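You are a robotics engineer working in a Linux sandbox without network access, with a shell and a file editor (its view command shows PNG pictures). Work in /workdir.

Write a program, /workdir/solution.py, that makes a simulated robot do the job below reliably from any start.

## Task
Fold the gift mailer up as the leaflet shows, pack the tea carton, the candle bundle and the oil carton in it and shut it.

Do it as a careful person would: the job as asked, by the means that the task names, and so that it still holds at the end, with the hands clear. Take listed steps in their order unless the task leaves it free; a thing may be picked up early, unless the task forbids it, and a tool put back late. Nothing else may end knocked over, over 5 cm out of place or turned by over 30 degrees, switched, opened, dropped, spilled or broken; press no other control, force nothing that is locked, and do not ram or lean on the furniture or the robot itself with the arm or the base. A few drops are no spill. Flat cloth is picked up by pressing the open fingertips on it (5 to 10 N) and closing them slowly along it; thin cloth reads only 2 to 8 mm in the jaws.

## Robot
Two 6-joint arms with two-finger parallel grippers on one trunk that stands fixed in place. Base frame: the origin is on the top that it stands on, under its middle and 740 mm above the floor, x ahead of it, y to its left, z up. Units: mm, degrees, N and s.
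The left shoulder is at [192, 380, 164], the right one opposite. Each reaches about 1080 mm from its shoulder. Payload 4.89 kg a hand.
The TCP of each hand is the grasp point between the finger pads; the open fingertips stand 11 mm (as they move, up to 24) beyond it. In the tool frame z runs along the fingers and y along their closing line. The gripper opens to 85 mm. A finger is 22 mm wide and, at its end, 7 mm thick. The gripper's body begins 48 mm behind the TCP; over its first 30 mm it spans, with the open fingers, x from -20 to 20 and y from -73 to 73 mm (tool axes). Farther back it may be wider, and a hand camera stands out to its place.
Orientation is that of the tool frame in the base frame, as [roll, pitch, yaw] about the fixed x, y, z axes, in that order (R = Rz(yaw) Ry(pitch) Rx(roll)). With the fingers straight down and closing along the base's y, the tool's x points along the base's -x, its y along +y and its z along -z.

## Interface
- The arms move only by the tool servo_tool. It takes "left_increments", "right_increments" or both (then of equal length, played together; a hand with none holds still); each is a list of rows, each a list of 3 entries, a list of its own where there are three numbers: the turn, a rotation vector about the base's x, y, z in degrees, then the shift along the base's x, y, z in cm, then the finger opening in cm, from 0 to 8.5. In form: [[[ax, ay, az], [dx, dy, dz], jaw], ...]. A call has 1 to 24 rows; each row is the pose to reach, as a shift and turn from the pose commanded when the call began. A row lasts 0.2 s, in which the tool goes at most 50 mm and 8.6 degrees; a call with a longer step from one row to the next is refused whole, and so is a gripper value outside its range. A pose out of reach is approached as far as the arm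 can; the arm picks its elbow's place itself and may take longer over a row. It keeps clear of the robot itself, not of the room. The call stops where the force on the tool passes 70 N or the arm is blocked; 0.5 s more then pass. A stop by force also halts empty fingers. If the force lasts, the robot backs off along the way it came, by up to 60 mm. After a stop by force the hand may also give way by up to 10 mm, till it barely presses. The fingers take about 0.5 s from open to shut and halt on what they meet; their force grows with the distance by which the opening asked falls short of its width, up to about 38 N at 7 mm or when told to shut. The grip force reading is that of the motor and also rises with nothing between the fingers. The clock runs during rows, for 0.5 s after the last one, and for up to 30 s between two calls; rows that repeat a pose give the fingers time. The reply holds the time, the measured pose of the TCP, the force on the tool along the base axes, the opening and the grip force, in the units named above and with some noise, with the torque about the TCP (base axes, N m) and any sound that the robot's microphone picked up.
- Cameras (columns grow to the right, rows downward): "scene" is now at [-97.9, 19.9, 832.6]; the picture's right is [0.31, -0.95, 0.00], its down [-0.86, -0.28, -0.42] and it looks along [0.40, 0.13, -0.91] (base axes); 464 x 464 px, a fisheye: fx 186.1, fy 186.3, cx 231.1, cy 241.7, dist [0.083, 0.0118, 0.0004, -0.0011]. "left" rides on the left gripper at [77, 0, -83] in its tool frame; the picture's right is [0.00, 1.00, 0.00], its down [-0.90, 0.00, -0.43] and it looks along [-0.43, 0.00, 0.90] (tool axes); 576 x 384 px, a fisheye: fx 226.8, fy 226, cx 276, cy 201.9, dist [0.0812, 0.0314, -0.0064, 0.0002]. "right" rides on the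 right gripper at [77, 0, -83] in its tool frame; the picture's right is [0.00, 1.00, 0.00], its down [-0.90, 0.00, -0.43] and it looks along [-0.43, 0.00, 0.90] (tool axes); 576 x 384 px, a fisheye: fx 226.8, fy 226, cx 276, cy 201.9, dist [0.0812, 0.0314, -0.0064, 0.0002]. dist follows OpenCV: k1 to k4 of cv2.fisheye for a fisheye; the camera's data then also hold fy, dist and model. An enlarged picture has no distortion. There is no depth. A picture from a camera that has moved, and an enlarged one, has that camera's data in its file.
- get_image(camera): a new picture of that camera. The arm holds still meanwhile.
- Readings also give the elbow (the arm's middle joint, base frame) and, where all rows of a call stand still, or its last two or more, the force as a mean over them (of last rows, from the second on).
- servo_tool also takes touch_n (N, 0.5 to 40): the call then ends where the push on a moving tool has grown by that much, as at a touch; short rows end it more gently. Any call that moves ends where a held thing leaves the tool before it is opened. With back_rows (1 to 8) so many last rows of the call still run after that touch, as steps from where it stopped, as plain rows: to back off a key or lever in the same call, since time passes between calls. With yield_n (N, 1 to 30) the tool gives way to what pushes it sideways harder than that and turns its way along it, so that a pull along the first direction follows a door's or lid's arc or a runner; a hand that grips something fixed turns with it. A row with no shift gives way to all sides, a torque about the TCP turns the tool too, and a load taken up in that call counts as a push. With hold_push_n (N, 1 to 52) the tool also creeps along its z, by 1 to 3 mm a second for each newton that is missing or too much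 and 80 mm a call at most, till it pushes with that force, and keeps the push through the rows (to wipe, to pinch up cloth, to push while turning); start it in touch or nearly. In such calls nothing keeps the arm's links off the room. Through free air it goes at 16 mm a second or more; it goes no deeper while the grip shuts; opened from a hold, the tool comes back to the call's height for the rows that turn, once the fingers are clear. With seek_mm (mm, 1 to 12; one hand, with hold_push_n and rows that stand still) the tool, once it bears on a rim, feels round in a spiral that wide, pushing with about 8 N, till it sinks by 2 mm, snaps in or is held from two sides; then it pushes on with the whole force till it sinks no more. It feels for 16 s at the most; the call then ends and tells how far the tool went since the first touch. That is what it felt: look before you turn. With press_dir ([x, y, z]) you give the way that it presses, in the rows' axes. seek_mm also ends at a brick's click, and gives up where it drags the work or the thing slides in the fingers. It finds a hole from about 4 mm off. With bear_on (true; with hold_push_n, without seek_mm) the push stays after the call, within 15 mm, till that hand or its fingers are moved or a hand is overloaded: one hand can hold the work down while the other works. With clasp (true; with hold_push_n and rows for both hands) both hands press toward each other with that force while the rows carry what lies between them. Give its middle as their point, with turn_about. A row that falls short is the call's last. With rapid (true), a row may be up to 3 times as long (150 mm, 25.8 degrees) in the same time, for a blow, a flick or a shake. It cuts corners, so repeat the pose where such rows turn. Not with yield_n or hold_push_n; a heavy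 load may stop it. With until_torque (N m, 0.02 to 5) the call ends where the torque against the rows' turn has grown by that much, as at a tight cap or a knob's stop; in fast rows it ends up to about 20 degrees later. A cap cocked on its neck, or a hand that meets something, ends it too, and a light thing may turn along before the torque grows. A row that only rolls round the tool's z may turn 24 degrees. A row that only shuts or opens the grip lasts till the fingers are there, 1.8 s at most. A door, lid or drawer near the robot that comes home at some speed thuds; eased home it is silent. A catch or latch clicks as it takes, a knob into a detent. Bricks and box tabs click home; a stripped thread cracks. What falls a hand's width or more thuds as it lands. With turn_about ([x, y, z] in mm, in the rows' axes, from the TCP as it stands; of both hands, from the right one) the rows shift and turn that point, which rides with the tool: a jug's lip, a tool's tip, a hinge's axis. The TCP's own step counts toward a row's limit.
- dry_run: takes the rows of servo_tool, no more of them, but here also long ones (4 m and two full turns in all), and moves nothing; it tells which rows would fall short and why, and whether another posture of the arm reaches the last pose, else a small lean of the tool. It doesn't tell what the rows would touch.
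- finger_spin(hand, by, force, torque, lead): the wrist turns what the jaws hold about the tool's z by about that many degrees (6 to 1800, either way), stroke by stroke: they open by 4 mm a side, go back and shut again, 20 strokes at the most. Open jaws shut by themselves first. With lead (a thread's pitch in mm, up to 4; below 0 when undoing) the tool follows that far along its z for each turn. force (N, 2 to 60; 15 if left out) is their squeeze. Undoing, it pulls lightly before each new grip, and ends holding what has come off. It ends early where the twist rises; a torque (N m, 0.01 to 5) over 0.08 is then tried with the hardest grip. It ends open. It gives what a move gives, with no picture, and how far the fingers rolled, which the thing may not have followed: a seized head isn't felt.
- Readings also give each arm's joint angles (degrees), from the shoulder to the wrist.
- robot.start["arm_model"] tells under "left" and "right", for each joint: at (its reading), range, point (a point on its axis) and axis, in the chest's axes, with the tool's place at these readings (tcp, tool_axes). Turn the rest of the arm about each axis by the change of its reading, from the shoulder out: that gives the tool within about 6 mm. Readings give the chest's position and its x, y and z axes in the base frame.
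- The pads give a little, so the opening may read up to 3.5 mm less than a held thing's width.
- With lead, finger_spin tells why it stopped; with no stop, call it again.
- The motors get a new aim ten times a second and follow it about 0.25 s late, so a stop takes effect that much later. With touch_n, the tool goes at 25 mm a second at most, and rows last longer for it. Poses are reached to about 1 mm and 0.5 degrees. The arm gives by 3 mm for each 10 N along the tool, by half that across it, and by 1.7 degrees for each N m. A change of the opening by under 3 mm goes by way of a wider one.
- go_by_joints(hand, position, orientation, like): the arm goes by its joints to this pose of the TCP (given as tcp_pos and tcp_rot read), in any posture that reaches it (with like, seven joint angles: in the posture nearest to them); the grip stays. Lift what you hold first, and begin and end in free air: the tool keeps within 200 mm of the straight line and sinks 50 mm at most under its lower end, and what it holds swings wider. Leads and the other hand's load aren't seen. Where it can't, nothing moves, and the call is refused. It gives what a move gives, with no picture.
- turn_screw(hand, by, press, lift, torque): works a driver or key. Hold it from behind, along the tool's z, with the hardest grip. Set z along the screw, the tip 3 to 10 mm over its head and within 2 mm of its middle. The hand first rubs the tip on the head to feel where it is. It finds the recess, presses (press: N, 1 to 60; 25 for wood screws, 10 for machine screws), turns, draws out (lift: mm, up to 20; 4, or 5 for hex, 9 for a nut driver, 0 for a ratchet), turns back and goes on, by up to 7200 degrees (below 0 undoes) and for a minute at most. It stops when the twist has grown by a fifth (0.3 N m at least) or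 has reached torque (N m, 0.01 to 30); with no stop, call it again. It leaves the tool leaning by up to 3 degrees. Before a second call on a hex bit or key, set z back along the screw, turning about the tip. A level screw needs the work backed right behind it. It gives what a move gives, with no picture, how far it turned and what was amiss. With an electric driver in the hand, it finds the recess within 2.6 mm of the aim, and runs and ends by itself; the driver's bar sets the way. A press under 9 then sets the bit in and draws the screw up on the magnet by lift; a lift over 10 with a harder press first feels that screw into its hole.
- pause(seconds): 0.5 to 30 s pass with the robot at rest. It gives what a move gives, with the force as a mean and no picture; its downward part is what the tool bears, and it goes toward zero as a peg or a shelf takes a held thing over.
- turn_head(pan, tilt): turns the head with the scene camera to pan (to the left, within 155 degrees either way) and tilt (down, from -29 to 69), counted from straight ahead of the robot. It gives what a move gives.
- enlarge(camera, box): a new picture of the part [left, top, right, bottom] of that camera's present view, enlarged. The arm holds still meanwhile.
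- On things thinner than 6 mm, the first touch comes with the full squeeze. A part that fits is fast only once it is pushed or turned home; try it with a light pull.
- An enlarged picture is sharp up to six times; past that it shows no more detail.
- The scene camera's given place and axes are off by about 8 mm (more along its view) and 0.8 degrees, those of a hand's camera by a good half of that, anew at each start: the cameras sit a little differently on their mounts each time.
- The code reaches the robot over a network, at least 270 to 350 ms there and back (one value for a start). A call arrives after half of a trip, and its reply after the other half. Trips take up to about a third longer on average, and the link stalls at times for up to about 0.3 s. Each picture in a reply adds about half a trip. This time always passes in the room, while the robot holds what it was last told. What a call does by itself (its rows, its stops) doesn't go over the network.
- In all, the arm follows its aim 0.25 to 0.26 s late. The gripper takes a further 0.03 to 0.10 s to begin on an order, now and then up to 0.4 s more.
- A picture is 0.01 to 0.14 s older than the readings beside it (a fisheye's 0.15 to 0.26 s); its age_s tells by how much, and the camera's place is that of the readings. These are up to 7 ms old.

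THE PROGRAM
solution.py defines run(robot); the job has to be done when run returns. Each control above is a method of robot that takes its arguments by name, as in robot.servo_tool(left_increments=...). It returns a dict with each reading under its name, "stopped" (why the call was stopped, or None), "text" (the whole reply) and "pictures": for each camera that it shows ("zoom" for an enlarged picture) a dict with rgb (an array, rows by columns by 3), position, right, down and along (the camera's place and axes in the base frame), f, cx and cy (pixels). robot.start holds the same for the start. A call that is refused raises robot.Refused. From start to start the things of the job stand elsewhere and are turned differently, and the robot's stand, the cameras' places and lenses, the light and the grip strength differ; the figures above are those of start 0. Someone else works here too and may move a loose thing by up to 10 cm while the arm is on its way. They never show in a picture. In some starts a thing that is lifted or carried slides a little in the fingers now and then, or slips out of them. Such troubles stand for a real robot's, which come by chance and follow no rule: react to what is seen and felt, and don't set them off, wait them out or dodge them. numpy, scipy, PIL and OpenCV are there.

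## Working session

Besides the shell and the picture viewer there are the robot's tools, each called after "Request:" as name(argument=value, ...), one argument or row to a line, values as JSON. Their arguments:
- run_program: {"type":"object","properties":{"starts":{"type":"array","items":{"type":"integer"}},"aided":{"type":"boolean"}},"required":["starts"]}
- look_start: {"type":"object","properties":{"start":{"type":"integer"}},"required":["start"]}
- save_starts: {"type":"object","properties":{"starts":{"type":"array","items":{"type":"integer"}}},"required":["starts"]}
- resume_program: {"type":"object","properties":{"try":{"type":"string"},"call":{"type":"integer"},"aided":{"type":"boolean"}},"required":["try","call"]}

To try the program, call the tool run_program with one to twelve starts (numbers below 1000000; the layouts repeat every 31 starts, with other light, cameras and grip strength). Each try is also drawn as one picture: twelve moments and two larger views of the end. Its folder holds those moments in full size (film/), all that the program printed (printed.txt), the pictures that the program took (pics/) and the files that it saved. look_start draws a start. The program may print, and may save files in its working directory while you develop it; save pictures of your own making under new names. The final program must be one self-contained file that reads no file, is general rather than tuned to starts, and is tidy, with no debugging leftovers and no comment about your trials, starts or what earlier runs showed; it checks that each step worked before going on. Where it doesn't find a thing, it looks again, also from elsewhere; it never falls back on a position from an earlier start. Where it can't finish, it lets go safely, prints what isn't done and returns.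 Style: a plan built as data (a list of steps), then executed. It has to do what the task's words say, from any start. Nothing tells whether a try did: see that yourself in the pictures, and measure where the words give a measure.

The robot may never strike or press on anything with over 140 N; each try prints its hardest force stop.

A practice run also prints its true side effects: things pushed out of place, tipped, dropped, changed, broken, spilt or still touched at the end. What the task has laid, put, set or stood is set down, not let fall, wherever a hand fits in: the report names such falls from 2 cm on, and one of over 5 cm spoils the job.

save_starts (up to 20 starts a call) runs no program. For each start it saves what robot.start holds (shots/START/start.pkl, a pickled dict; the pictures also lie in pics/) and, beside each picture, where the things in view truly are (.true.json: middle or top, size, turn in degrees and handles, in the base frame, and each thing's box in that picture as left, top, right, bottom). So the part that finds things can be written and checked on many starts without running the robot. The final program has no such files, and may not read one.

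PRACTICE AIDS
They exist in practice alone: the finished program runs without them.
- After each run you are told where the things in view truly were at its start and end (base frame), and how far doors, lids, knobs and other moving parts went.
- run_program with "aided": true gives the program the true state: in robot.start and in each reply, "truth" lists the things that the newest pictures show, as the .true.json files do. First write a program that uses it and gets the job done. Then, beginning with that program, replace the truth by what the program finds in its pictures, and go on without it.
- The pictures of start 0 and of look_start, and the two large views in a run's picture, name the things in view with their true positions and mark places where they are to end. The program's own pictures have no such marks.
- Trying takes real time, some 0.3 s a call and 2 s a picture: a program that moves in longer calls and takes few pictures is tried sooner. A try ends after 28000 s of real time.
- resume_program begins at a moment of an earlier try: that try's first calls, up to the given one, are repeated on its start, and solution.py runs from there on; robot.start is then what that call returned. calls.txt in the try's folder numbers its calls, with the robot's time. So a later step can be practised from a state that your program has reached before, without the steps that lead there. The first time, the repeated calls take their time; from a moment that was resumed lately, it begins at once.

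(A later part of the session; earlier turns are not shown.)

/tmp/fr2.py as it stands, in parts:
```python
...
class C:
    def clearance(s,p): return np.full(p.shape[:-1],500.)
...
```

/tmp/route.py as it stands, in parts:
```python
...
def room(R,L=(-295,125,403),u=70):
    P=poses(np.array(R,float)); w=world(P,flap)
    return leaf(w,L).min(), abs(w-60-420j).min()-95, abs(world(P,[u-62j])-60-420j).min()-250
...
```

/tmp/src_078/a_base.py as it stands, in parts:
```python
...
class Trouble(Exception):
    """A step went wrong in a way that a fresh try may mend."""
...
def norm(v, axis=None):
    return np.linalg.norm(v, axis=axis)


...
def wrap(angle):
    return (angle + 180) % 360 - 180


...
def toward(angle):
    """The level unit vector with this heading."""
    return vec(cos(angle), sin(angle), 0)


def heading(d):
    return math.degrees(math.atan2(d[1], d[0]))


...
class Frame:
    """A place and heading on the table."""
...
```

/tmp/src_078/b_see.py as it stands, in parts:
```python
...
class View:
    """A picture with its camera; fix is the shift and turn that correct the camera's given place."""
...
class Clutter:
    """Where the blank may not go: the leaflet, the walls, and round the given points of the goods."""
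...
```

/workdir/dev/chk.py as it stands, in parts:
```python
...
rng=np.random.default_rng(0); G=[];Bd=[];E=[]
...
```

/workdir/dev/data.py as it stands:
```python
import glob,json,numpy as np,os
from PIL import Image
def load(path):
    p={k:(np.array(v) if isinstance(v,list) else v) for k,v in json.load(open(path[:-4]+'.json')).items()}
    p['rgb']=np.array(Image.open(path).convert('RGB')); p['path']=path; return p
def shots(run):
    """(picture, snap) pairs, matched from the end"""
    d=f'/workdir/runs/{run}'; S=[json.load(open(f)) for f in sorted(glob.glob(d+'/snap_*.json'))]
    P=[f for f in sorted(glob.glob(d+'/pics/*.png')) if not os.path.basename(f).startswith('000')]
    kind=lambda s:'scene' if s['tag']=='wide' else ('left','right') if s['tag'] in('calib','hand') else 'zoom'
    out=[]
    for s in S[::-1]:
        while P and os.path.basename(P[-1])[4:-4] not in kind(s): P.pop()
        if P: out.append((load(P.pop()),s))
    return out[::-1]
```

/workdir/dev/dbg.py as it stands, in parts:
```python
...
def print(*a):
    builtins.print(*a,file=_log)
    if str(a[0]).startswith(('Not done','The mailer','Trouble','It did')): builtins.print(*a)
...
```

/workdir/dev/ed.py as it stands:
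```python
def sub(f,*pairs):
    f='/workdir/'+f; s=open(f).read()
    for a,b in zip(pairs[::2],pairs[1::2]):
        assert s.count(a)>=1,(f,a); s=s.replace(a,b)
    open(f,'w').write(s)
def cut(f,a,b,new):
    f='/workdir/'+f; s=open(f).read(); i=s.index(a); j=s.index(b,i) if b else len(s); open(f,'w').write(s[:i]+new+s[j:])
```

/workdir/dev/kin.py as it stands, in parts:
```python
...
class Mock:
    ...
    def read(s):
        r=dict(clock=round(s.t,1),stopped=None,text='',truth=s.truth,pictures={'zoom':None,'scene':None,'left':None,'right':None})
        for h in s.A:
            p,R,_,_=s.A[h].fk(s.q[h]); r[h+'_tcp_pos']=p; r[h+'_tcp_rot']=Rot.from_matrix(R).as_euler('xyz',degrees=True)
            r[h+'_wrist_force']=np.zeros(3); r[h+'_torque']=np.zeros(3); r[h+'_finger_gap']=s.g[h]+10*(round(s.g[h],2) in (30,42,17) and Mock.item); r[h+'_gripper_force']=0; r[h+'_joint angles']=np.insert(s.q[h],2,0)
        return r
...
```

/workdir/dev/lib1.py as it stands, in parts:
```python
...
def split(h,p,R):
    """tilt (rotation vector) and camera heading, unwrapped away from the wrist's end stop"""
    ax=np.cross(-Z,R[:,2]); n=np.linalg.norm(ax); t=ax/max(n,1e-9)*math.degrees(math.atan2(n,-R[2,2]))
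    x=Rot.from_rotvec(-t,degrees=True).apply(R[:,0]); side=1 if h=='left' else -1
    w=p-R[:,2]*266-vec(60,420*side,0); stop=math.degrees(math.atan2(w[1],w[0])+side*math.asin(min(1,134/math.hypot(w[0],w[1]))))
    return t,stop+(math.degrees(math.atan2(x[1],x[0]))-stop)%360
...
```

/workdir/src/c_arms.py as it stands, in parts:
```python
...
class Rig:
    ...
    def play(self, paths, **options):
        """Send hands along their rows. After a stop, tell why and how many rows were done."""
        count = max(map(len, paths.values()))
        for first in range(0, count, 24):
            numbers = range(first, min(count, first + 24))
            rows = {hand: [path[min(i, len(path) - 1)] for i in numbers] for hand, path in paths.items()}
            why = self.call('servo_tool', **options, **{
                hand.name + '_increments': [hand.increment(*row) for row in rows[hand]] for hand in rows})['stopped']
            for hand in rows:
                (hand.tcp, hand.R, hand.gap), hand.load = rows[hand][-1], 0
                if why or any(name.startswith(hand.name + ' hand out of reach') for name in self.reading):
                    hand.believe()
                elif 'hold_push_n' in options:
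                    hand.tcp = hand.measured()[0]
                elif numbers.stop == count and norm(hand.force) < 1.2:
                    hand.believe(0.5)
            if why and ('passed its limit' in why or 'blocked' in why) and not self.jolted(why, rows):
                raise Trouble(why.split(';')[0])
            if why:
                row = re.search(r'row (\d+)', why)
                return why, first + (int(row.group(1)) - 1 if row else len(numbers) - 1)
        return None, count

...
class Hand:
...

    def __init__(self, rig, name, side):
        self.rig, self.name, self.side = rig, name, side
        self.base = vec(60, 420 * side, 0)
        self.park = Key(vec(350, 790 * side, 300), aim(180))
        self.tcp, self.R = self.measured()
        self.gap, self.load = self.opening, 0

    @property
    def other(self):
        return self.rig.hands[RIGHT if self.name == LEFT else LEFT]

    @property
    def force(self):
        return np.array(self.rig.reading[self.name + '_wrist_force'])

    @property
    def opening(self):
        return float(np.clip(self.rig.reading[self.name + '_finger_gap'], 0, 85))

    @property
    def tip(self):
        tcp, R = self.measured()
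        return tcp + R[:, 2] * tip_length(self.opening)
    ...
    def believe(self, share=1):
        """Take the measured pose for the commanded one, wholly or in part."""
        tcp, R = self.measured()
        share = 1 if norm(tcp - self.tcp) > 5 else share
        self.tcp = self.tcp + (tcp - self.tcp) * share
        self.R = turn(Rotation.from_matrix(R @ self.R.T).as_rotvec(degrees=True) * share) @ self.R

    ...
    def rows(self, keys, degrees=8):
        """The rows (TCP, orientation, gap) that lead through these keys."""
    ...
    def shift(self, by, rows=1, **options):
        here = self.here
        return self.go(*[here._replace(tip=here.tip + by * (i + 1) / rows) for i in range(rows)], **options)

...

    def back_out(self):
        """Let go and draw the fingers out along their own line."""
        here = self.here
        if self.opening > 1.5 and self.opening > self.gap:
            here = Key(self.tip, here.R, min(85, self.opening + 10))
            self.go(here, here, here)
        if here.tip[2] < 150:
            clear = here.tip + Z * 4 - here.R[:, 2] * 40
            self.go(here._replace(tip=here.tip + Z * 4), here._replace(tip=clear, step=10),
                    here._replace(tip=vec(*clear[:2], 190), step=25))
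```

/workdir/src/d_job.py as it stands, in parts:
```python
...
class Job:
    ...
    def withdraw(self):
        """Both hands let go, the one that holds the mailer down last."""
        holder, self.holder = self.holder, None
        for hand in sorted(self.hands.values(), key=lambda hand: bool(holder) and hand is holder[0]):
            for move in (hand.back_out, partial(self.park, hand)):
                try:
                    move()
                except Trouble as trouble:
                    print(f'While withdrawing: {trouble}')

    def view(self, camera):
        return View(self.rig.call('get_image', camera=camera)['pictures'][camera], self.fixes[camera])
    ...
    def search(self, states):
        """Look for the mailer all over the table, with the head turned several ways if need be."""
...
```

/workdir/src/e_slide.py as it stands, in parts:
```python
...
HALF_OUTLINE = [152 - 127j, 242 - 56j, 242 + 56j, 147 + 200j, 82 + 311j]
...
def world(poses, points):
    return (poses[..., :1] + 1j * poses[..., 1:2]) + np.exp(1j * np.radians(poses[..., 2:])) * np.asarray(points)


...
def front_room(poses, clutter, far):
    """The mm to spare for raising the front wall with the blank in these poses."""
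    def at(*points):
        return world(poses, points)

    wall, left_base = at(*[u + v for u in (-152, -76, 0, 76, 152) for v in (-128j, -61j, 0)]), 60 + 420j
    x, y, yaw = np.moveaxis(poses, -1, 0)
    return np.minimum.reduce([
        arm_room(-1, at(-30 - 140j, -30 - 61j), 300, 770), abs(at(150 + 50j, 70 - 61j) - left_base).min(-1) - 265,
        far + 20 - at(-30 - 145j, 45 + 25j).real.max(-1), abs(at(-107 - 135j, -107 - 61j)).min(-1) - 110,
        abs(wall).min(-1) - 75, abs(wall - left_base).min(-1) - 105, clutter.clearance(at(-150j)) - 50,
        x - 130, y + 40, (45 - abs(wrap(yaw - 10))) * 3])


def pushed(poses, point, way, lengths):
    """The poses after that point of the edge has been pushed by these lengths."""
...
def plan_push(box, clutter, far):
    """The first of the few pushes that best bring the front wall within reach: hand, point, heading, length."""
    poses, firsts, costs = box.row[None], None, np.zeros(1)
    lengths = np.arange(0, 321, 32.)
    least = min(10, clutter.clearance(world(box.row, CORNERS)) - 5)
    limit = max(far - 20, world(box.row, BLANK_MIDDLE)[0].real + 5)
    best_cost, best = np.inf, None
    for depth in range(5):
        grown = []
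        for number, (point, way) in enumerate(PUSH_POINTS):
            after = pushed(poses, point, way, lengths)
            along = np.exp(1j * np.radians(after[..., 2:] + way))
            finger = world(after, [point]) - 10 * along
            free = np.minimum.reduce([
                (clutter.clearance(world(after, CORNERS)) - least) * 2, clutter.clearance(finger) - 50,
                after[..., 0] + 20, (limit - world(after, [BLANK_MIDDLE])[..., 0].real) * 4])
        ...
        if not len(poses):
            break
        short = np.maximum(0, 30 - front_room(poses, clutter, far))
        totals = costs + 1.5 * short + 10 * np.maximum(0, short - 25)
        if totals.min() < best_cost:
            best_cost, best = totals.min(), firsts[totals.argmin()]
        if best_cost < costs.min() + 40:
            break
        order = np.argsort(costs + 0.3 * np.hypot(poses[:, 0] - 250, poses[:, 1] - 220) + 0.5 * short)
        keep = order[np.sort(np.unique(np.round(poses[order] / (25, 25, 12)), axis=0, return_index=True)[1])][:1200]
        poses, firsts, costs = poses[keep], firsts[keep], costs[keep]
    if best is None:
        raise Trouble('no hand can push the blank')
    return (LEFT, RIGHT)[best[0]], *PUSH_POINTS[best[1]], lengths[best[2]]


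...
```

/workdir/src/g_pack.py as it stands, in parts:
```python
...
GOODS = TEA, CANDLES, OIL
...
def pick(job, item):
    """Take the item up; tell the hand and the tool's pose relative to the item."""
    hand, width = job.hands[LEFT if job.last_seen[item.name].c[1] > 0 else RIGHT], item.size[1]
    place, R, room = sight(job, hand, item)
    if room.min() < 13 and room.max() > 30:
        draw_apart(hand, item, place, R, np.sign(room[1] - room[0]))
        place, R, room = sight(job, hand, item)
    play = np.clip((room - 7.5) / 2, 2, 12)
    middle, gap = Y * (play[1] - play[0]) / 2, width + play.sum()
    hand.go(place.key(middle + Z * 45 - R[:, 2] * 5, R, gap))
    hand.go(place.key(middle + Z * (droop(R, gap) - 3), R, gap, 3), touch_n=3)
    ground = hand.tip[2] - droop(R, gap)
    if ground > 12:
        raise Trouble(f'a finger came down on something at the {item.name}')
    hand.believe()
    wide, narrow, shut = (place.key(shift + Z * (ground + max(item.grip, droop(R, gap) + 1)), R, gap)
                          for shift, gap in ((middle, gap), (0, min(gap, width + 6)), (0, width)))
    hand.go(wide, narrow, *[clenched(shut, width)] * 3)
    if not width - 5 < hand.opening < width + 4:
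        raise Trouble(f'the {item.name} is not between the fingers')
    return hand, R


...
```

```bash
cd /workdir; cat > dev/pl_data.py <<'E'
import sys; sys.path.insert(0,'/workdir/dev')
from vt import *
import pickle,re
out=[]; errs=[]
for d in sorted(glob.glob('/workdir/runs/07[48]_*')+glob.glob('/workdir/runs/08[048]_*')):
    log=open(d+'/log.txt').read(); m=re.search(r'\[(\d+)\] t=\d+ ok find the mailer and the goods \[ *([\d.]+)',log)
    if not m: continue
    n=int(m.group(1)); x=float(m.group(2)); far=365 if x==315 else 315 if x==272 else 400
    S_=[json.load(open(f)) for f in sorted(glob.glob(d+'/snap_*.json')) if int(f[-8:-5])<=n]
    sc=[s for s in S_ if s['cam']=='scene']; P=sorted(glob.glob(d+'/pics/*_scene.png'))[1:]
    p=load(P[len(sc)-1]); s=sc[-1]
    T={t['name']:t for s in S_ for t in s['truth']}
    goods=np.array([Frame(*T[i.name]['centre'][:2],T[i.name]['yaw'])(i.size*(a,b,0)/2) for i in GOODS for a in(-1,1) for b in(-1,1)])
    c=Clutter(View(p,np.array(s['fix']['scene'])),goods); t=T['gift mailer']
    st=int(d.split('start')[1]); out.append((st%31,d[-12:],c.room.astype(np.float32),far,(*t['centre'][:2],t['yaw'])))
    L=re.findall(r'push (\w+) (\S+) (\S+) (\S+) from (\[.*\])',log)
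    for a,b in zip(L,L[1:]):
        pr=pushed(np.array(eval(a[4])),complex(a[1]),float(a[2]),np.array([float(a[3])]))[0]; e=np.array(eval(b[4]))-pr; e[2]=wrap(e[2])
        errs.append((float(a[3]),*e))
        if abs(e).max()>15: print(d[-12:],a[:4],e.round())
pickle.dump(out,open('/tmp/pl.pkl','wb')); errs=np.array(errs); print(len(out),len(errs),np.percentile(abs(errs[:,1:]),[50,80,95],axis=0).round(1))
E
python3 dev/pl_data.py
```

```text
/074_start32 ('left', '(205+56j)', '270', '128.0') [-19.  41.  20.]
/074_start53 ('right', '(205-56j)', '90', '256.0') [-18.   5.  -3.]
/078_start53 ('right', '(205-56j)', '90', '256.0') [-15.   7.  -3.]
/078_start55 ('right', '(70-128j)', '90', '320.0') [-17.   4.   1.]
/084_start53 ('right', '(205-56j)', '90', '256.0') [-19.   5.  -3.]
/088_start45 ('left', '(205+56j)', '270', '160.0') [-8. 19.  9.]
/088_start68 ('right', '(137+171j)', '147', '320.0') [-26. -83. -53.]
46 98 [[ 5.1  3.1  0.8]
 [ 8.2  6.   1.8]
 [15.6  9.6  3.8]]
```

```bash
cd /workdir; python3 - <<'E'
import sys; sys.path.insert(0,'dev')
from ed import *
sub('src/e_slide.py',"""        abs(wall).min(-1) - 75, abs(wall - left_base).min(-1) - 105, clutter.clearance(at(-150j)) - 50,
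        x - 130, y + 40, (45 - abs(wrap(yaw - 10))) * 3])""","""        abs(wall).min(-1) - 75, abs(wall - left_base).min(-1) - 105, abs(at(-70) - left_shoulder).min(-1) - 142,
        clutter.clearance(at(-150j)) - 50, x - 130, y + 40, (45 - abs(wrap(yaw - 10))) * 3])""",
"""    wall, left_base = at(*[u + v for u in (-152, -76, 0, 76, 152) for v in (-128j, -61j, 0)]), 60 + 420j
""","""    wall = at(*[u + v for u in (-152, -76, 0, 76, 152) for v in (-128j, -61j, 0)])
    left_base, left_shoulder = 60 + 420j, 80 + 330j
""")
E
cat > dev/pl.py <<'E'
import sys; sys.path.insert(0,'/workdir/dev')
from vt import *
import pickle,time
DATA=pickle.load(open('/tmp/pl.pkl','rb'))
def sim(entry,seed,verbose=False,start=None):
    lay,name,room,far,pose=entry; c=Clutter.__new__(Clutter); c.room=room; rng=np.random.default_rng(seed); row=np.array(start if start is not None else pose,float)+rng.normal(0,1,3)*(1,1,.3); tm=0
    for n in range(16):
        if front_room(row,c,far)>0: return n,round(tm,1)
        t=time.time()
        try: h,p,w,l=plan_push(Frame(*row),c,far)
        except Trouble: return -n-100,round(tm,1)
        tm=max(tm,time.time()-t)
        if verbose: print('  ',row.round(),h,p,w,l)
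        row=pushed(row,p,w,np.array([l]))[0]+rng.normal(0,1,3)*(7,5,1.8)*(0.3+l/250)
    return 99,round(tm,1)
if __name__=='__main__':
    lays=eval(sys.argv[1]); N=int(sys.argv[2])
    for e in sorted(DATA,key=lambda e:e[0]):
        if e[0] in lays:
            r=[sim(e,s,len(sys.argv)>3) for s in range(N)]; print(e[0],e[1],e[3],[a for a,_ in r],max(b for _,b in r),flush=True)
E
time python3 dev/pl.py '(2,16,19,22,24,29)' 3
```

```text
2 /078_start33 365 [5, 6, 6] 0.5
2 /088_start64 365 [5, 6, 7] 0.5
16 /074_start47 365 [5, 8, 8] 0.6
19 /084_start50 365 [5, 5, 6] 0.5
22 /074_start53 400 [4, 4, 4] 0.4
22 /078_start53 400 [4, 4, 4] 0.4
22 /084_start53 400 [4, 4, 4] 0.4
22 /088_start53 400 [4, 4, 4] 0.4
24 /074_start55 400 [3, 3, 4] 0.3
24 /078_start55 400 [3, 3, 4] 0.3
24 /084_start55 400 [3, 3, 4] 0.3
24 /088_start86 400 [3, 3, 4] 0.3
29 /074_start60 365 [6, 6, 6] 0.5
29 /088_start91 365 [6, -102, 6] 0.6
real	0m40.168s
user	0m39.218s
sys	0m0.742s
```

```bash
cd /workdir; cat > /tmp/plv.py <<'E'
import sys; sys.path.insert(0,'/workdir/dev')
from pl import *
ims=[]
for e in DATA:
    if e[0]==29:
        a=np.where(e[2][...,None]<=0,(90,90,200),(255,255,255)).astype(np.uint8); a=cv2.resize(a,None,fx=2,fy=2,interpolation=0)
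        px=lambda p:np.rint(np.c_[p.imag,p.real]/5*2+361).astype(np.int32)
        ring=np.array(HALF_OUTLINE+[-p.conjugate() for p in HALF_OUTLINE[::-1]])
        for row,col in((e[4],(0,160,0)),((131,278,153),(255,0,0))): cv2.polylines(a,[px(world(np.array(row,float),ring))],True,col,1)
        for c,r in((0j,45),(60+420j,95),(60-420j,95)): cv2.circle(a,tuple(px(np.array([c]))[0].tolist()),int(r*.4),(0,0,0),1)
        ims.append(a[200:640,260:720][::-1,::-1])
Image.fromarray(np.hstack(ims)).save('/tmp/plv.png')
E
python3 /tmp/plv.py
```

```text
(no output)
```

View /tmp/plv.png

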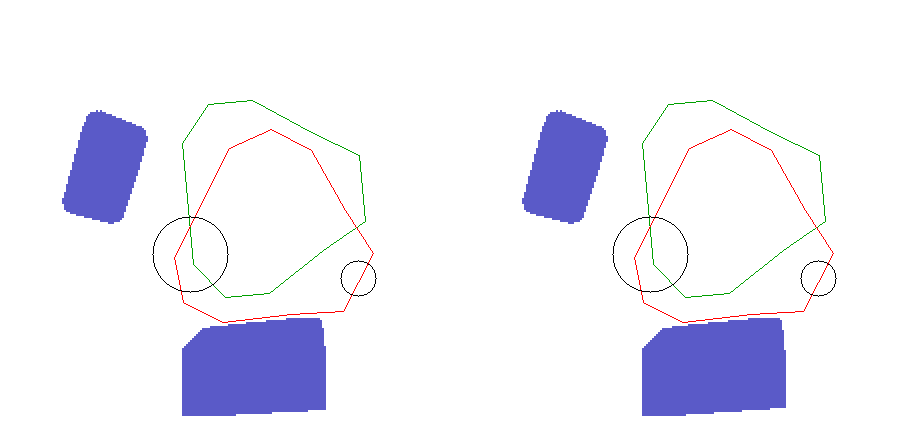

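```bash
cd /workdir; python3 - <<'E'
import sys; sys.path.insert(0,'dev')
from ed import *
sub('src/e_slide.py',"for depth in range(5):","for depth in range(10):",
"""        order = np.argsort(costs + 0.3 * np.hypot(poses[:, 0] - 250, poses[:, 1] - 220) + 0.5 * short)
        keep = order[np.sort(np.unique(np.round(poses[order] / (25, 25, 12)), axis=0, return_index=True)[1])][:1200]
        poses, firsts, costs = poses[keep], firsts[keep], costs[keep]
""","""        cells = np.round(poses / (20, 20, 8)) @ (1, 1e3, 1e6)
        order = np.argsort(costs + 0.3 * np.hypot(poses[:, 0] - 250, poses[:, 1] - 220) + 0.5 * short)
        order = order[~np.isin(cells[order], visited)]
        keep = order[np.sort(np.unique(cells[order], return_index=True)[1])][:2000]
        poses, firsts, costs, visited = poses[keep], firsts[keep], costs[keep], np.r_[visited, cells[keep]]
""","poses, firsts, costs = box.row[None], None, np.zeros(1)","poses, firsts, costs, visited = box.row[None], None, np.zeros(1), []")
E
time python3 dev/pl.py '(29,)' 2 v | cut -c1-100
```

```text
   [ 198.  299. -175.] left (-205-56j) 90 64.0
   [ 210.  275. -185.] left (152+92j) 180 32.0
   [ 242.  276. -183.] left (-110-127j) 90 320.0
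   [ 189.   89. -232.] left (152-92j) 180 160.0
   [ 216.   -3. -260.] left (205+56j) 270 224.0
   [ 280.  -62. -301.] left (-70-128j) 90 128.0
   [ 198.  300. -175.] left (-205-56j) 90 64.0
   [ 205.  280. -185.] left (-137+171j) 33 128.0
   [ 169.  260. -208.] left (152+92j) 180 128.0
   [ 273.  215. -198.] left (-70-128j) 90 160.0
   [ 230.   99. -219.] left (152-92j) 180 288.0
   [ 317.  -58. -268.] right (-152+92j) 0 128.0
   [ 316.   52. -277.] left (-205-56j) 90 224.0
29 /074_start60 365 [6, 7] 1.2
   [ 198.  299. -175.] left (-205-56j) 90 64.0
   [ 210.  275. -185.] left (152+92j) 180 32.0
   [ 242.  276. -183.] left (-110-127j) 90 320.0
   [ 189.   89. -232.] left (152-92j) 180 160.0
   [ 216.   -3. -260.] left (205+56j) 270 224.0
   [ 280.  -62. -301.] left (-70-128j) 90 128.0
   [ 198.  300. -175.] left (-205-56j) 90 64.0
   [ 205.  280. -185.] left (-137+171j) 33 128.0
   [ 169.  260. -208.] left (152+92j) 180 128.0
   [ 273.  215. -198.] left (-70-128j) 90 160.0
   [ 230.   99. -219.] left (152-92j) 180 288.0
   [ 317.  -58. -268.] right (-152+92j) 0 128.0
   [ 316.   52. -277.] left (-205-56j) 90 224.0
29 /088_start91 365 [6, 7] 1.3
real	0m15.728s
user	0m14.990s
sys	0m0.569s
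```

```bash
cd /workdir; export OMP_NUM_THREADS=1; (timeout 560 python3 dev/pl.py '(29,16,2)' 14 > /tmp/pa.txt &) ; timeout 560 python3 dev/pl.py '[n for n in range(31) if n not in (29,16,2)]' 4 | awk '{printf "%s:%s%s%s%s ", $1,$4,$5,$6,$7}'; echo; sleep 30; cat /tmp/pa.txt
```

```text
0:[1,1,2,1] 1:[2,2,2,2] 1:[2,2,2,2] 3:[2,2,2,2] 3:[2,2,2,2] 4:[3,2,2,2] 4:[2,2,2,2] 5:[2,2,2,2] 6:[2,2,3,3] 6:[2,2,3,3] 6:[2,2,3,3] 6:[2,2,3,3] 7:[2,2,2,2] 8:[2,2,1,2] 8:[2,2,1,2] 10:[1,1,1,1] 11:[1,1,2,1] 12:[3,4,5,3] 13:[2,2,2,2] 14:[2,2,2,2] 14:[2,2,2,2] 15:[2,2,2,2] 17:[2,2,2,2] 18:[1,1,1,1] 18:[1,1,1,1] 19:[4,5,6,4] 20:[2,2,2,2] 21:[2,2,2,2] 22:[6,4,4,4] 22:[6,4,4,4] 22:[6,4,4,4] 22:[6,4,4,4] 23:[2,2,2,2] 24:[3,3,4,4] 24:[3,3,4,4] 24:[3,3,4,4] 24:[3,3,4,4] 25:[2,2,2,2] 26:[1,1,1,1] 28:[2,2,2,2] 30:[1,1,1,1] 
2 /078_start33 365 [5, 6, 7, 4, 8, 5, 5, 6, 5, 5, 5, 4, 5, 4] 1.0
2 /088_start64 365 [5, 6, 7, 4, 8, 5, 5, 6, 5, 5, 5, 4, 5, 4] 0.9
```

```bash
cd /workdir; cat /tmp/pa.txt; grep -l "draw_apart\|room \[" runs/08*/log.txt | head -20; grep -h "room \[" runs/08*/log.txt | tr '\n' ' '; sed -n 290,302p runs/088_start63/calls.txt | tr '\n' ';'
python3 - <<'E'
import sys; sys.path.insert(0,'dev')
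from ed import *
sub('src/g_pack.py',"if room.min() < 13 and room.max() > 30:","if room.min() < 18 + 35 * abs(R[1, 2]) and room.max() > 32:")
sub('src/c_arms.py',"""                if why or any(name.startswith(hand.name + ' hand out of reach') for name in self.reading):
                    hand.believe()
""","""                if why or hand.shortfall:
                    hand.believe()
""","""            if why and ('passed its limit'""","""            if any('other arm' in hand.shortfall for hand in rows):
                raise Trouble('the arms are in each other\\'s way')
            if why and ('passed its limit'""","""    @property
    def tip(self):""","""    @property
    def shortfall(self):
        \"\"\"What the newest reply says of rows that were not reached.\"\"\"
        return ''.join(str(text) for name, text in self.rig.reading.items()
                       if name.startswith(self.name + ' hand out of reach'))

    @property
    def tip(self):""","""    def back_out(self):
""","""    def give_room(self):
        \"\"\"Step up and away from the other arm.\"\"\"
        self.shift(toward(heading(self.tip - self.other.base)) * 36 + Z * 24)

    def back_out(self):
""")
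sub('src/d_job.py',"""            for move in (hand.back_out, partial(self.park, hand)):
                try:
                    move()
                except Trouble as trouble:
                    print(f'While withdrawing: {trouble}')
""","""            moves = [hand.back_out, partial(self.park, hand)]
            for move in [hand.give_room] * ('other arm' in hand.shortfall) + moves:
                try:
                    move()
                except Trouble as trouble:
                    print(f'While withdrawing: {trouble}')
""")
E
```

```text
2 /078_start33 365 [5, 6, 7, 4, 8, 5, 5, 6, 5, 5, 5, 4, 5, 4] 1.0
2 /088_start64 365 [5, 6, 7, 4, 8, 5, 5, 6, 5, 5, 5, 4, 5, 4] 0.9
16 /074_start47 365 [5, 5, 8, 4, 6, 6, 6, 9, 9, 4, 5, 7, 4, 5] 1.1
runs/088_start63/log.txt
runs/088_start70/log.txt
  [299] room [79.0, 16.0]   [309] room [79.0, 21.0]   [319] room [79.0, 23.0]   [288] room [17.0, 79.0] 290 748.9 s servo_tool;291 754.0 s servo_tool;292 754.4 s enlarge;293 755.1 s enlarge;294 759.2 s servo_tool;295 760.6 s pause;296 760.9 s get_image;297 762.9 s servo_tool;298 764.3 s pause;299 764.6 s get_image;300 766.1 s servo_tool;301 768.9 s servo_tool;302 770.4 s servo_tool;
```

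```bash
cd /workdir; python3 - <<'E'
import sys; sys.path.insert(0,'dev')
from ed import *
sub('src/c_arms.py',"""            if any('other arm' in hand.shortfall for hand in rows):
                raise Trouble('the arms are in each other\\'s way')
""","""            if any('other arm' in hand.shortfall and norm(hand.tcp - rows[hand][-1][0]) > 10 for hand in rows):
                raise Trouble('the arms are too close to each other')
""")
sub('src/d_job.py',"""        for hand in sorted(self.hands.values(), key=lambda hand: bool(holder) and hand is holder[0]):
            moves = [hand.back_out, partial(self.park, hand)]
            for move in [hand.give_room] * ('other arm' in hand.shortfall) + moves:
                try:
                    move()
                except Trouble as trouble:
                    print(f'While withdrawing: {trouble}')
""","""        moves = [hand.give_room for hand in self.hands.values() if 'other arm' in hand.shortfall]
        for hand in sorted(self.hands.values(), key=lambda hand: bool(holder) and hand is holder[0]):
            moves += [hand.back_out, partial(self.park, hand)]
        for move in moves:
            try:
                move()
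            except Trouble as trouble:
                print(f'While withdrawing: {trouble}')
""")
E
sed -n 93,101p runs/088_start86/calls.txt | tr '\n' ';'; python3 dev/rs.py 'D.verbose=0; TRIES=3; front_room=lambda *a:1' "088_start86:97:raise the front:swing the lid" "088_start63:296:pack the candle:pack the oil"; cat /tmp/pa.txt
```

```text
93 191.6 s enlarge;94 197.1 s servo_tool;95 197.5 s enlarge;96 199.1 s servo_tool;97 203.1 s servo_tool;98 204.2 s servo_tool;99 206.1 s servo_tool;100 206.4 s enlarge;101 212.6 s servo_tool;2 /078_start33 365 [5, 6, 7, 4, 8, 5, 5, 6, 5, 5, 5, 4, 5, 4] 1.0
2 /088_start64 365 [5, 6, 7, 4, 8, 5, 5, 6, 5, 5, 5, 4, 5, 4] 0.9
16 /074_start47 365 [5, 5, 8, 4, 6, 6, 6, 9, 9, 4, 5, 7, 4, 5] 1.1
```

Request:
resume_program(
  try="088_start86",
  call=97,
  aided=true,
)

```text
start 86: the program ran to its end; ended at 369 s after 61 calls; force stops 0; side effects: none; picture: runs/089_start86/film.png
truly, at the start (base frame, mm): gift mailer middle [54.0, -183.0, 2.0], turned -101.0 degrees; tea carton middle [232.0, -547.0, 18.0], turned 86.0 degrees; gift mailer inside top [58.0, -184.0, 3.0], turned -101.0 degrees; candle bundle middle [391.0, -565.0, 18.0], turned 81.0 degrees; oil carton middle [311.0, -556.0, 20.0], turned 86.0 degrees; mailer leaflet middle [549.0, -204.0, 133.0], turned -82.0 degrees; gift mailer tuck flap middle [329.0, -237.0, 2.0], turned to -0.0 degrees (shut 90.0, open 0.0); gift mailer left lid wing middle [262.0, -109.0, 2.0], turned to 0.0 degrees (shut 90.0, open 0.0); gift mailer lid middle [240.0, -219.0, 2.0], turned to -0.0 degrees (shut 90.0, open 0.0); gift mailer left back ear middle [170.0, -81.0, 2.0], turned to 0.0 degrees (shut 90.0, open 0.0); gift mailer back wall middle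 [148.0, -201.0, 2.0], turned to -0.0 degrees (shut 90.0, open 0.0); gift mailer right lid wing middle [219.0, -330.0, 2.0], turned to 0.0 degrees (shut 90.0, open 0.0)
truly, at the end (base frame, mm): gift mailer middle [169.0, 231.0, 2.0], turned 8.0 degrees; tea carton middle [232.0, -547.0, 18.0], turned 86.0 degrees; gift mailer inside top [168.0, 235.0, 3.0], turned 8.0 degrees; candle bundle middle [391.0, -565.0, 18.0], turned 81.0 degrees; oil carton middle [311.0, -556.0, 20.0], turned 86.0 degrees; order board middle [316.0, -557.0, 4.0], turned 84.0 degrees
truly, parts that move: gift mailer tuck flap turns from 90 (shut) to 0 (open) degrees: -0 at the start, -0 to -0 on the way, 0 at the end; gift mailer left lid wing turns from 90 (shut) to 0 (open) degrees: 0 at the start, 0 to 0 on the way, 0 at the end; gift mailer lid turns from 90 (shut) to 0 (open) degrees: -0 at the start, -0.1 to -0 on the way, -0 at the end; gift mailer left back ear turns from 90 (shut) to 0 (open) degrees: 0 at the start, 0 to 0 on the way, 0 at the end; gift mailer back wall turns from 90 (shut) to 0 (open) degrees: -0 at the start, -0 to 0.1 on the way, -0 at the end; gift mailer right lid wing turns from 90 (shut) to 0 (open) degrees: 0 at the start, 0 to 0 on the way, 0 at the end; gift mailer left outer wall turns from 90 (shut) to 0 (open) degrees: 0 at the start, 0 to 0.4 on the way, 0.1 at the end; gift mailer left inner wall turns from 90 (shut) to 0 (open) degrees: 0 at the start, 0 to 0 on the way, -0 at the end
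Trouble while trying to raise the front wall: the arms are too close to each other.
Trouble while trying to raise the front wall: the arms are too close to each other.
Trouble while trying to raise the front wall: the arms are too close to each other.
Not done: raise the front wall; swing the lid up.
```

```bash
cd /workdir; cat runs/089_start86/log.txt | cut -c1-170; cat /tmp/pa.txt; ls runs | tail -3
```

```text
[1] t=203 ok resume 
  [19] SHORT right row 8 (row 8: the arm would meet the other arm; short by 4.0 mm and 1.0 degrees)
Trouble while trying to raise the front wall: the arms are too close to each other.
  [26] look1 err [-0.6, 0.0, 0.1] [60, 0, 0] | 166,230,y8 F64
  [37] SHORT right row 5 (row 5: the arm would meet the other arm; short by 4.0 mm and 2.0 degrees)
Trouble while trying to raise the front wall: the arms are too close to each other.
  [44] look1 err [-0.0, 0.8, 0.2] [60, 0, 0] | 167,230,y8 F67
  [55] SHORT right row 5 (row 5: the arm would meet the other arm; short by 3.0 mm and 1.0 degrees)
Trouble while trying to raise the front wall: the arms are too close to each other.
[61] t=369 FAILED raise the front wall 
Not done: raise the front wall; swing the lid up.
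2 /078_start33 365 [5, 6, 7, 4, 8, 5, 5, 6, 5, 5, 5, 4, 5, 4] 1.0
2 /088_start64 365 [5, 6, 7, 4, 8, 5, 5, 6, 5, 5, 5, 4, 5, 4] 0.9
16 /074_start47 365 [5, 5, 8, 4, 6, 6, 6, 9, 9, 4, 5, 7, 4, 5] 1.1
29 /074_start60 365 [6, 7, 6, 6, 6, 6, 6, 7, 7, 6, 6, 6, 6, 6] 1.3
29 /088_start91 365 [6, 7, 6, 6, 6, 6, 6, 7, 7, 6, 6, 6, 6, 6] 1.2
088_start86
088_start91
089_start86
```

Request:
resume_program(
  try="088_start63",
  call=296,
  aided=true,
)

```text
start 63: the program ran to its end; ended at 909 s after 73 calls; force stops 0; side effects: none; picture: runs/090_start63/film.png
truly, at the start (base frame, mm): gift mailer middle [315.0, 292.0, 2.0], turned 89.0 degrees; tea carton middle [171.0, 679.0, 18.0], turned -86.0 degrees; gift mailer inside top [311.0, 292.0, 3.0], turned 89.0 degrees; candle bundle middle [11.0, 675.0, 18.0], turned -91.0 degrees; oil carton middle [91.0, 677.0, 20.0], turned -86.0 degrees; gift mailer left inner wall middle [311.0, 85.0, 2.0], turned to 0.0 degrees (shut 90.0, open 0.0); gift mailer left wall top middle [312.0, 122.0, 2.0], turned to 0.0 degrees (shut 90.0, open 0.0); gift mailer left front ear middle [407.0, 167.0, 2.0], turned to -0.0 degrees (shut 90.0, open 0.0); gift mailer left outer wall middle [312.0, 159.0, 2.0], turned to 0.0 degrees (shut 90.0, open 0.0); gift mailer right front ear middle [411.0, 412.0, 2.0], turned to -0.0 degrees (shut 90.0, open 0.0); gift mailer right inner wall middle [318.0, 498.0, 2.0], turned to 0.0 degrees (shut 90.0, open 0.0); gift mailer left back ear middle [218.0, 171.0, 2.0], turned to 0.0 degrees (shut 90.0, open 0.0); gift mailer right wall top middle [318.0, 461.0, 2.0], turned to 0.0 degrees (shut 90.0, open 0.0); gift mailer front wall middle [410.0, 290.0, 2.0],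 turned to 0.0 degrees (shut 90.0, open 0.0); gift mailer right outer wall middle [317.0, 424.0, 2.0], turned to 0.0 degrees (shut 90.0, open 0.0); gift mailer back wall middle [219.0, 293.0, 2.0], turned to -0.0 degrees (shut 90.0, open 0.0)
truly, at the end (base frame, mm): gift mailer middle [327.0, 0.0, 2.0], turned -91.0 degrees; tea carton middle [361.0, 17.0, 13.0], turned 89.0 degrees; gift mailer inside top [331.0, 0.0, 3.0], turned -91.0 degrees; candle bundle middle [303.0, 16.0, 13.0], turned 89.0 degrees; oil carton middle [331.0, -60.0, 15.0], turned 179.0 degrees; order board middle [86.0, 677.0, 4.0], turned -88.0 degrees
truly, parts that move: gift mailer left inner wall turns from 90 (shut) to 0 (open) degrees: 0 at the start, 0 to 109.4 on the way, 98.5 at the end; gift mailer left wall top turns from 90 (shut) to 0 (open) degrees: 0 at the start, -0.8 to 98.6 on the way, 80.8 at the end; gift mailer left front ear turns from 90 (shut) to 0 (open) degrees: -0 at the start, -27.9 to 153.6 on the way, 89.5 at the end; gift mailer left outer wall turns from 90 (shut) to 0 (open) degrees: 0 at the start, 0 to 90.4 on the way, 89.6 at the end; gift mailer right front ear turns from 90 (shut) to 0 (open) degrees: -0 at the start, -27.9 to 153.2 on the way, 89.5 at the end; gift mailer right inner wall turns from 90 (shut) to 0 (open) degrees: 0 at the start, 0 to 108.9 on the way, 96.8 at the end; gift mailer left back ear turns from 90 (shut) to 0 (open) degrees: 0 at the start, -72.6 to 149.7 on the way, 89.5 at the end; gift mailer right wall top turns from 90 (shut) to 0 (open) degrees: 0 at the start, -0.8 to 95.6 on the way, 82.6 at the end
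The mailer is folded, packed and shut.
```

```bash
cd /workdir; cat runs/090_start63/log.txt | cut -c1-170; cp -r src /tmp/src_090; cat src/b_see.py
```

```text
[1] t=761 ok resume 
  [4] room [79.0, 17.0]
  [14] room [79.0, 31.0]
  [26] no oil
[42] t=840 ok pack the candle bundle tea [-18, 34, 13] y-180 t0 | can [-16, -24, 13] y-179 t0
[72] t=903 ok pack the oil carton tea [-18, 34, 13] y-180 t0 | can [-16, -24, 13] y-180 t0 | oil [60, 5, 15] y-90 t0
The mailer is folded, packed and shut.

# ---------------------------------------------------------------- pictures

def blur(image, sigma):
    return cv2.GaussianBlur(image, (0, 0), sigma)


def sample(image, pixels):
    """The image's values at these pixels, and 0 outside it."""
    grid = pixels.reshape(-1, pixels.shape[-2], 2).astype(np.float32)
    values = cv2.remap(image, grid[..., 0], grid[..., 1], cv2.INTER_LINEAR)
    return values.reshape(pixels.shape[:-1] + image.shape[2:])


class View:
    """A picture with its camera; fix is the shift and turn that correct the camera's given place."""

    def __init__(self, picture, fix=np.zeros(6)):
        self.picture, self.rgb = picture, np.asarray(picture['rgb'], np.float32)
        self.correct(fix)

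    def correct(self, fix):
        axes = np.array([self.picture[name] for name in ('right', 'down', 'along')], float).T
        self.eye, self.axes = np.array(self.picture['position']) + axes @ fix[:3], axes @ turn(fix[3:])
        return self

    def pixels(self, points):
        camera = self.picture
        x, y, z = np.moveaxis((points - self.eye) @ self.axes, -1, 0)
        if camera.get('model') == 'fisheye':
            radius = np.hypot(x, y) + 1e-9
            angle = np.arctan2(radius, z)
            scale = angle * np.polyval([*camera['dist'][::-1], 1], angle ** 2) / radius
        else:
            scale = 1 / np.maximum(z, 1e-3)
        return np.stack([camera['cx'] + camera['f'] * x * scale,
                         camera['cy'] + camera.get('fy', camera['f']) * y * scale], -1)

    def from_above(self, xs, ys, z):
        """A grid of points at this height, and the logarithms of the colours seen there."""
        grid = np.stack(np.meshgrid(xs, ys, [z], indexing='ij'), -1)[:, :, 0]
        return grid, np.log(sample(blur(self.rgb, 0.6), self.pixels(grid)) + 8)

    def sort_colours(self, hiding=()):
        """Card is less saturated than wood. What is not brown, or lies behind these points of the arms, tells nothing."""
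        logs = np.log(blur(self.rgb, 0.6) + 8)
        self.light, self.tint = logs[..., 1], logs[..., 2] - logs[..., 0]
        wood = np.percentile(self.tint[self.rgb[..., 0] > 40], 25)
        foreign = (self.tint > wood + 0.66) | (logs[..., 1] > logs[..., 0])
        foreign = cv2.morphologyEx(foreign.astype(np.uint8), cv2.MORPH_OPEN, np.ones((4, 4)))
        self.open = 1 - cv2.dilate(foreign, np.ones((5, 5))).astype(np.float32)
        for point in hiding:
            ray = (point - self.eye) @ self.axes
            if ray[2] > 0.3 * norm(ray):
                cv2.circle(self.open, np.rint(self.pixels(point)).astype(int).tolist(),
                           int(58 * self.picture['f'] / norm(ray)), 0, -1)
        return self


def fingertips_seen(view, tip, R):
    """Where the shut fingertips at tip show in the picture, as a point beside the expected one, or None."""
    ray = (tip - view.eye) / norm(tip - view.eye)
    ahead = R[:, 2] - ray * (ray @ R[:, 2])
    ahead /= norm(ahead)
    across = np.cross(ray, ahead)
    steps = np.arange(-50, 50.1, 0.25)
    grid = tip + steps[:, None, None] * ahead + steps[:, None] * across
    brown = sample(view.rgb[..., 0] - view.rgb[..., 2], view.pixels(grid))
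    grey = (brown < 0.45 * np.percentile(brown, 70)).astype(np.uint8)
    count, labels, stats, _ = cv2.connectedComponentsWithStats(cv2.morphologyEx(grey, cv2.MORPH_OPEN, np.ones((9, 9))))
    if count < 2:
        return None
    hand = labels == 1 + stats[1:, cv2.CC_STAT_AREA].argmax()
    end = steps[hand.sum(1) > 20][-1:]
    if not len(end) or abs(end[0]) > 38:
        return None
    rows = hand[(steps > end - 18) & (steps < end - 8)]
    low, high = steps[rows.argmax(1)], steps[::-1][rows[:, ::-1].argmax(1)]
    if not 11 < np.mean(high - low) < 36:
        return None
    corner = norm(vec(9, 6) * (ahead @ R[:, :2]))
    return tip + ahead * (end[0] - corner) + across * np.mean(low + high) / 2


def camera_fix(sightings):
    """The correction of a camera that best explains where it saw known points: (view, point, pixel)."""
    def misfit(fix):
        errors = [(view.correct(fix).pixels(point) - pixel) * norm(point - view.eye) / view.picture['f']
                  for view, point, pixel in sightings]
        return np.concatenate(errors + [fix / (6, 6, 9, 0.6, 0.6, 0.6) * 0.5])

    result = least_squares(misfit, least_squares(misfit, np.zeros(6), loss='soft_l1').x, loss='cauchy', f_scale=1.5)
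    return result.x, norm(result.fun[:-6].reshape(-1, 2), 1)


class Shape:
    """The mailer in one pose, as one view should show it."""

    def __init__(self, view, frame, angles):
        self.frame, self.angles = frame, angles
        self.places = panel_places(frame, angles)
        R, t = (np.array(column)[MARK_PANEL] for column in zip(*self.places.values()))
        points = np.einsum('nij,nj->ni', R, MARK_PLACE) + t
        self.points = points + R[..., 2] * np.sign(np.sum((view.eye - points) * R[..., 2], 1))[:, None] * CARD / 2
        self.ways = np.einsum('nij,nj->ni', R, MARK_WAY)
        self.pixels = view.pixels(self.points)
        along = view.pixels(self.points + self.ways) - self.pixels
        self.scale = norm(along, 1) + 1e-9
        self.along = along / self.scale[:, None]
        self.across = self.along[:, ::-1] * (1, -1)
        beside = np.cross(self.points - view.eye, self.ways)
        beside /= norm(beside, 1)[:, None] + 1e-9
        self.beside = beside * np.sign(np.sum((view.pixels(self.points + beside) - self.pixels) * self.across, 1))[:, None]
        here, before, after = np.split(self.depths(view.eye, np.vstack(
            [self.points, self.points - 4 * self.beside, self.points + 4 * self.beside])), 3)
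        self.shown = (here > 0.994) & (self.scale > 0.3 * self.scale.max())
        self.rim = np.isfinite(after) * 1. - np.isfinite(before)

    def depths(self, eye, points):
        """How far along the way from the eye to each point the first panel is met, as a share of that way."""
        nearest = np.full(len(points), np.inf)
        for name, (R, t) in self.places.items():
            start, rays = (eye - t) @ R, (points - eye) @ R
            share = -start[2] / np.where(abs(rays[:, 2]) < 1e-6, 1e-6, rays[:, 2])
            corners = np.array(PANELS[name].outline)
            sides = np.roll(corners, -1, 0) - corners
            to = start[:2] + rays[:, None, :2] * share[:, None, None] - corners
            inside = (sides[:, 0] * to[..., 1] - sides[:, 1] * to[..., 0] > -norm(sides, 1)).all(1)
            nearest = np.where(inside, np.minimum(nearest, share), nearest)
        return nearest

    def evidence(self, view, offsets):
        """For each mark and each offset across it (in pixels): how much the picture shows that edge there,
        how much it shows any edge, both from 0 to 1, and whether nothing hides the spot."""
        spread = np.linspace(-5, 5, 5)[:, None] * self.scale[:, None, None, None] * self.along[:, None, None]
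        grid = self.pixels[:, None, None] + offsets[:, None, None] * self.across[:, None, None] + spread
        grid = grid.reshape(len(grid), -1, 2)

        def profile(image, shift=0.):
            return sample(image, grid + shift * self.across[:, None]).reshape(len(grid), -1, 5).mean(-1)

        def strength(value, half):
            return value ** 2 / (value ** 2 + half ** 2)

        before, after = profile(view.light, -2), profile(view.light, 2)
        line = np.maximum(0, (before + after) / 2 - profile(view.light))
        edge = strength(np.hypot(0.5 * (after - before), 1.5 * line), 0.06)
        rim = strength(np.maximum(0, (profile(view.tint, 1.2) - profile(view.tint, -1.2)) * self.rim[:, None]), 0.13)
        known = (profile(view.open) > 0.99) * self.shown[:, None]
        return np.where(self.rim[:, None] != 0, 0.75 * rim + 0.25 * edge, edge), edge, known

    def merit(self, view):
        """For each mark how much it speaks for this pose (above 0) or against it."""
        seen, edge, known = self.evidence(view, vec(-1, 0, 1))
        return (np.maximum(seen, 0.7 * edge).max(1) - 0.33) * known.all(1) * np.where(self.rim != 0, 1, 0.6)

    def trust(self, view):
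        """The share of the edges that the picture shows where they should be."""
        merit = self.merit(view)
        return np.sum(merit > 0) / (np.count_nonzero(merit) + 3)

    def motions(self):
        """How each mark moves with x, y, yaw and each hinge angle."""
        columns = [np.tile(axis, (len(self.points), 1)) for axis in (X, Y)]
        columns.append(np.cross(Z, self.points - self.frame.c) * math.radians(1))
        for name, hangs in zip(NAMES[1:], MARK_HANGS[1:]):
            (R, t), panel = self.places[name], PANELS[name]
            arms = self.points - t - R @ toward(panel.heading) * panel.hinge
            columns.append(np.cross(R @ toward(panel.heading - 90), arms) * hangs[:, None] * math.radians(1))
        return np.stack(columns, -1)


def fit_shape(view, frame, angles, first_blurs):
    """Draw the mailer's edges onto those in the picture; creased hinges may give a little."""
    start = np.r_[frame.row, [angles[name] for name in NAMES[1:]]]
    stiffness = 1 / np.r_[15, 15, 8, np.where(start[3:], 4, 0.7)] ** 2
    state = start.copy()
    for blur_px in (*first_blurs, 1.4, 1, 1, 0):
        shape = Shape(view, Frame(*state[:3]), dict(zip(NAMES[1:], state[3:])))
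        if not blur_px:
            return shape
        offsets = np.linspace(-3.2, 3.2, 25) * blur_px
        seen, _, known = shape.evidence(view, offsets)
        per_mm = np.sum((view.pixels(shape.points + shape.beside) - shape.pixels) * shape.across, 1)
        slopes = np.einsum('ni,nij->nj', shape.beside, shape.motions()) * per_mm[:, None]
        change = np.zeros(len(state))
        for _ in range(4):
            odds = seen ** 3 * known * np.exp(-0.5 * ((offsets - (slopes @ change)[:, None]) / blur_px) ** 2)
            total = odds.sum(1) + 1e-9
            weights = total / (total + 1 / blur_px) * np.where(shape.rim != 0, 1, 0.4) / (1 + blur_px ** 2)
            normal = slopes.T @ (slopes * weights[:, None]) + np.diag(stiffness)
            change = np.linalg.solve(normal, slopes.T @ (weights * (odds @ offsets) / total) + stiffness * (start - state))
        state += change


def search_shape(view, frame, angles, xs, ys, yaws, count=4):
    """The few places among these where the mailer's outline fits best."""
    step = xs[1] - xs[0]
    shape = Shape(view, frame, angles)
    slope = np.dstack([cv2.Sobel(view.tint, cv2.CV_32F, *order) / 8 for order in ((1, 0), (0, 1))])
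    slope *= (view.open / (norm(slope, 2) + 0.05))[..., None]
    slope = blur(slope, max(0.7, 0.6 * step * np.median(shape.scale)))
    shifts = np.stack(np.meshgrid(xs, ys, [0.], indexing='ij'), -1).reshape(-1, 1, 3)
    found = []
    for yaw in yaws:
        shape = Shape(view, Frame(*frame.c[:2], yaw), angles)
        use = np.flatnonzero(shape.shown * shape.rim)
        use = use[::1 + len(use) // 100]
        pixels = view.pixels(shape.points[use] - frame.c + shifts)
        inward = view.pixels((shape.points + shape.beside * shape.rim[:, None])[use] - frame.c + shifts) - pixels
        scores = (np.sum(sample(slope, pixels) * inward, -1) / (norm(inward, -1) + 1e-9)).mean(1)
        found += [(scores[i], Frame(*shifts[i, 0, :2], yaw)) for i in np.argsort(-scores)[:count]]
    best = []
    for _, place in sorted(found, key=lambda item: -item[0]):
        if len(best) < count and not any(place.near(other, 25, 12) for other in best):
            best.append(place)
    return best


class Clutter:
    """Where the blank may not go: the leaflet, the walls, and round the given points of the goods."""
    CELLS = np.arange(-900, 901, 5.)

    def __init__(self, view, goods):
        grid, logs = view.from_above(self.CELLS, self.CELLS, 0)
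        x, y = grid[..., 0], grid[..., 1]
        tones = logs - logs[..., :1] * (0, 1, 1)
        light, greener, bluer = np.moveaxis(tones - np.percentile(tones[(abs(x - 220) < 100) & (abs(y) < 350)], 20, 0), -1, 0)
        pale = np.maximum(0, greener).astype(np.float32) * (light > -0.7)
        paper = (cv2.morphologyEx(pale, cv2.MORPH_TOPHAT, np.ones((25, 25))) > 0.078) & (bluer > 0.24)
        off_robot = ((x > 370) | (x < -60) & (abs(y) > 60)) & (abs(y) < 440)
        blocked = (paper & off_robot).astype(np.uint8)
        for operation, size in ((cv2.MORPH_OPEN, 2), (cv2.MORPH_CLOSE, 25), (cv2.MORPH_OPEN, 9)):
            blocked = cv2.morphologyEx(blocked, operation, np.ones((size, size)))
        for outline in cv2.findContours(blocked, cv2.RETR_EXTERNAL, cv2.CHAIN_APPROX_SIMPLE)[0]:
            cv2.fillConvexPoly(blocked, cv2.convexHull(outline), 1)
        if len(goods):
            board = cv2.convexHull(np.rint(goods[:, 1::-1] / 5 + 180).astype(np.int32))
            cv2.polylines(cv2.fillConvexPoly(blocked, board, 1), [board], True, 1, 10)
        self.room = 5 * (cv2.distanceTransform(1 - blocked, cv2.DIST_L2, 5)
                         - cv2.distanceTransform(blocked, cv2.DIST_L2, 5))

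    def clearance(self, points):
        """The least distance to it of each row of points x + iy."""
        i, j = (np.clip(np.rint(part / 5).astype(int) + 180, 0, 360) for part in (points.real, points.imag))
        return self.room[i, j].min(-1)


def green(red, green, blue):
    return green - np.maximum(red, blue) > 0.14


def purple(red, green, blue):
    return (blue - green > 0.2) & (red - green > 0.07)


def yellow(red, green, blue):
    brown = red - blue > 0.3
    return (2 * green - red - blue > np.median((2 * green - red - blue)[brown]) + 0.36) & (red > green)


def with_glare(patch, logs):
    """A patch of colour together with the pale print and glare that adjoin it."""
    near, tint = cv2.dilate(patch, np.ones((25, 25))) > 0, logs[..., 2] - logs[..., 0]
    ring = near & (patch == 0)
    pale = near & (tint > np.median(tint[ring]) + 0.3) & (logs[..., 0] > np.median(logs[ring, 0]) - 0.15)
    labels = cv2.connectedComponents(cv2.morphologyEx(patch | pale, cv2.MORPH_OPEN, np.ones((3, 3))))[1]
    return np.isin(labels, labels[(patch > 0) & (labels > 0)])


def find_item(view, item, middle, half, ground):
    """Where an item lies on the ground within half of middle, and by how many mm its outline is off; or None."""
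    level = ground + item.size[2] / 2
    span = np.arange(-half, half, 1.25)
    grid, logs = view.from_above(middle[0] + span, middle[1] + span, level)
    mask = cv2.morphologyEx(item.colour(*np.moveaxis(logs, -1, 0)).astype(np.uint8), cv2.MORPH_OPEN, np.ones((4, 4)))
    count, labels = cv2.connectedComponents(cv2.dilate(mask, np.ones((item.bridge, item.bridge))))
    ways = np.array([toward(angle)[:2] for angle in range(0, 360, 10)])
    signs = np.array([(a, b, c) for a in (-1, 1) for b in (-1, 1) for c in (-1, 1)])
    found = []
    for label in range(1, count):
        patch = mask * (labels == label)
        if not 0.15 < patch.sum() * 1.25 ** 2 / (item.size[0] * item.size[1]) < 2.5:
            continue
        points = grid[with_glare(patch, logs)][:, :2]
        centre, sides, angle = cv2.minAreaRect(points.astype(np.float32))
        extents = (points @ ways.T).max(0)

        def misfit(state):
            corners = Frame(*state[:3])(signs * item.size * (0.5, 0.5, item.edges) + Z * level) - view.eye
            seen = view.eye + corners * (level - view.eye[2]) / corners[:, 2:]
            return np.r_[(seen[:, :2] @ ways.T).max(0) + state[3] - extents, state[3]]

        result = least_squares(misfit, [*centre, angle + 90 * (sides[0] < sides[1]), 0], loss='soft_l1')
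        found.append((Frame(*result.x[:3]), math.sqrt(np.mean(result.fun ** 2))))
    return min(found, key=lambda item: item[1], default=None)
```

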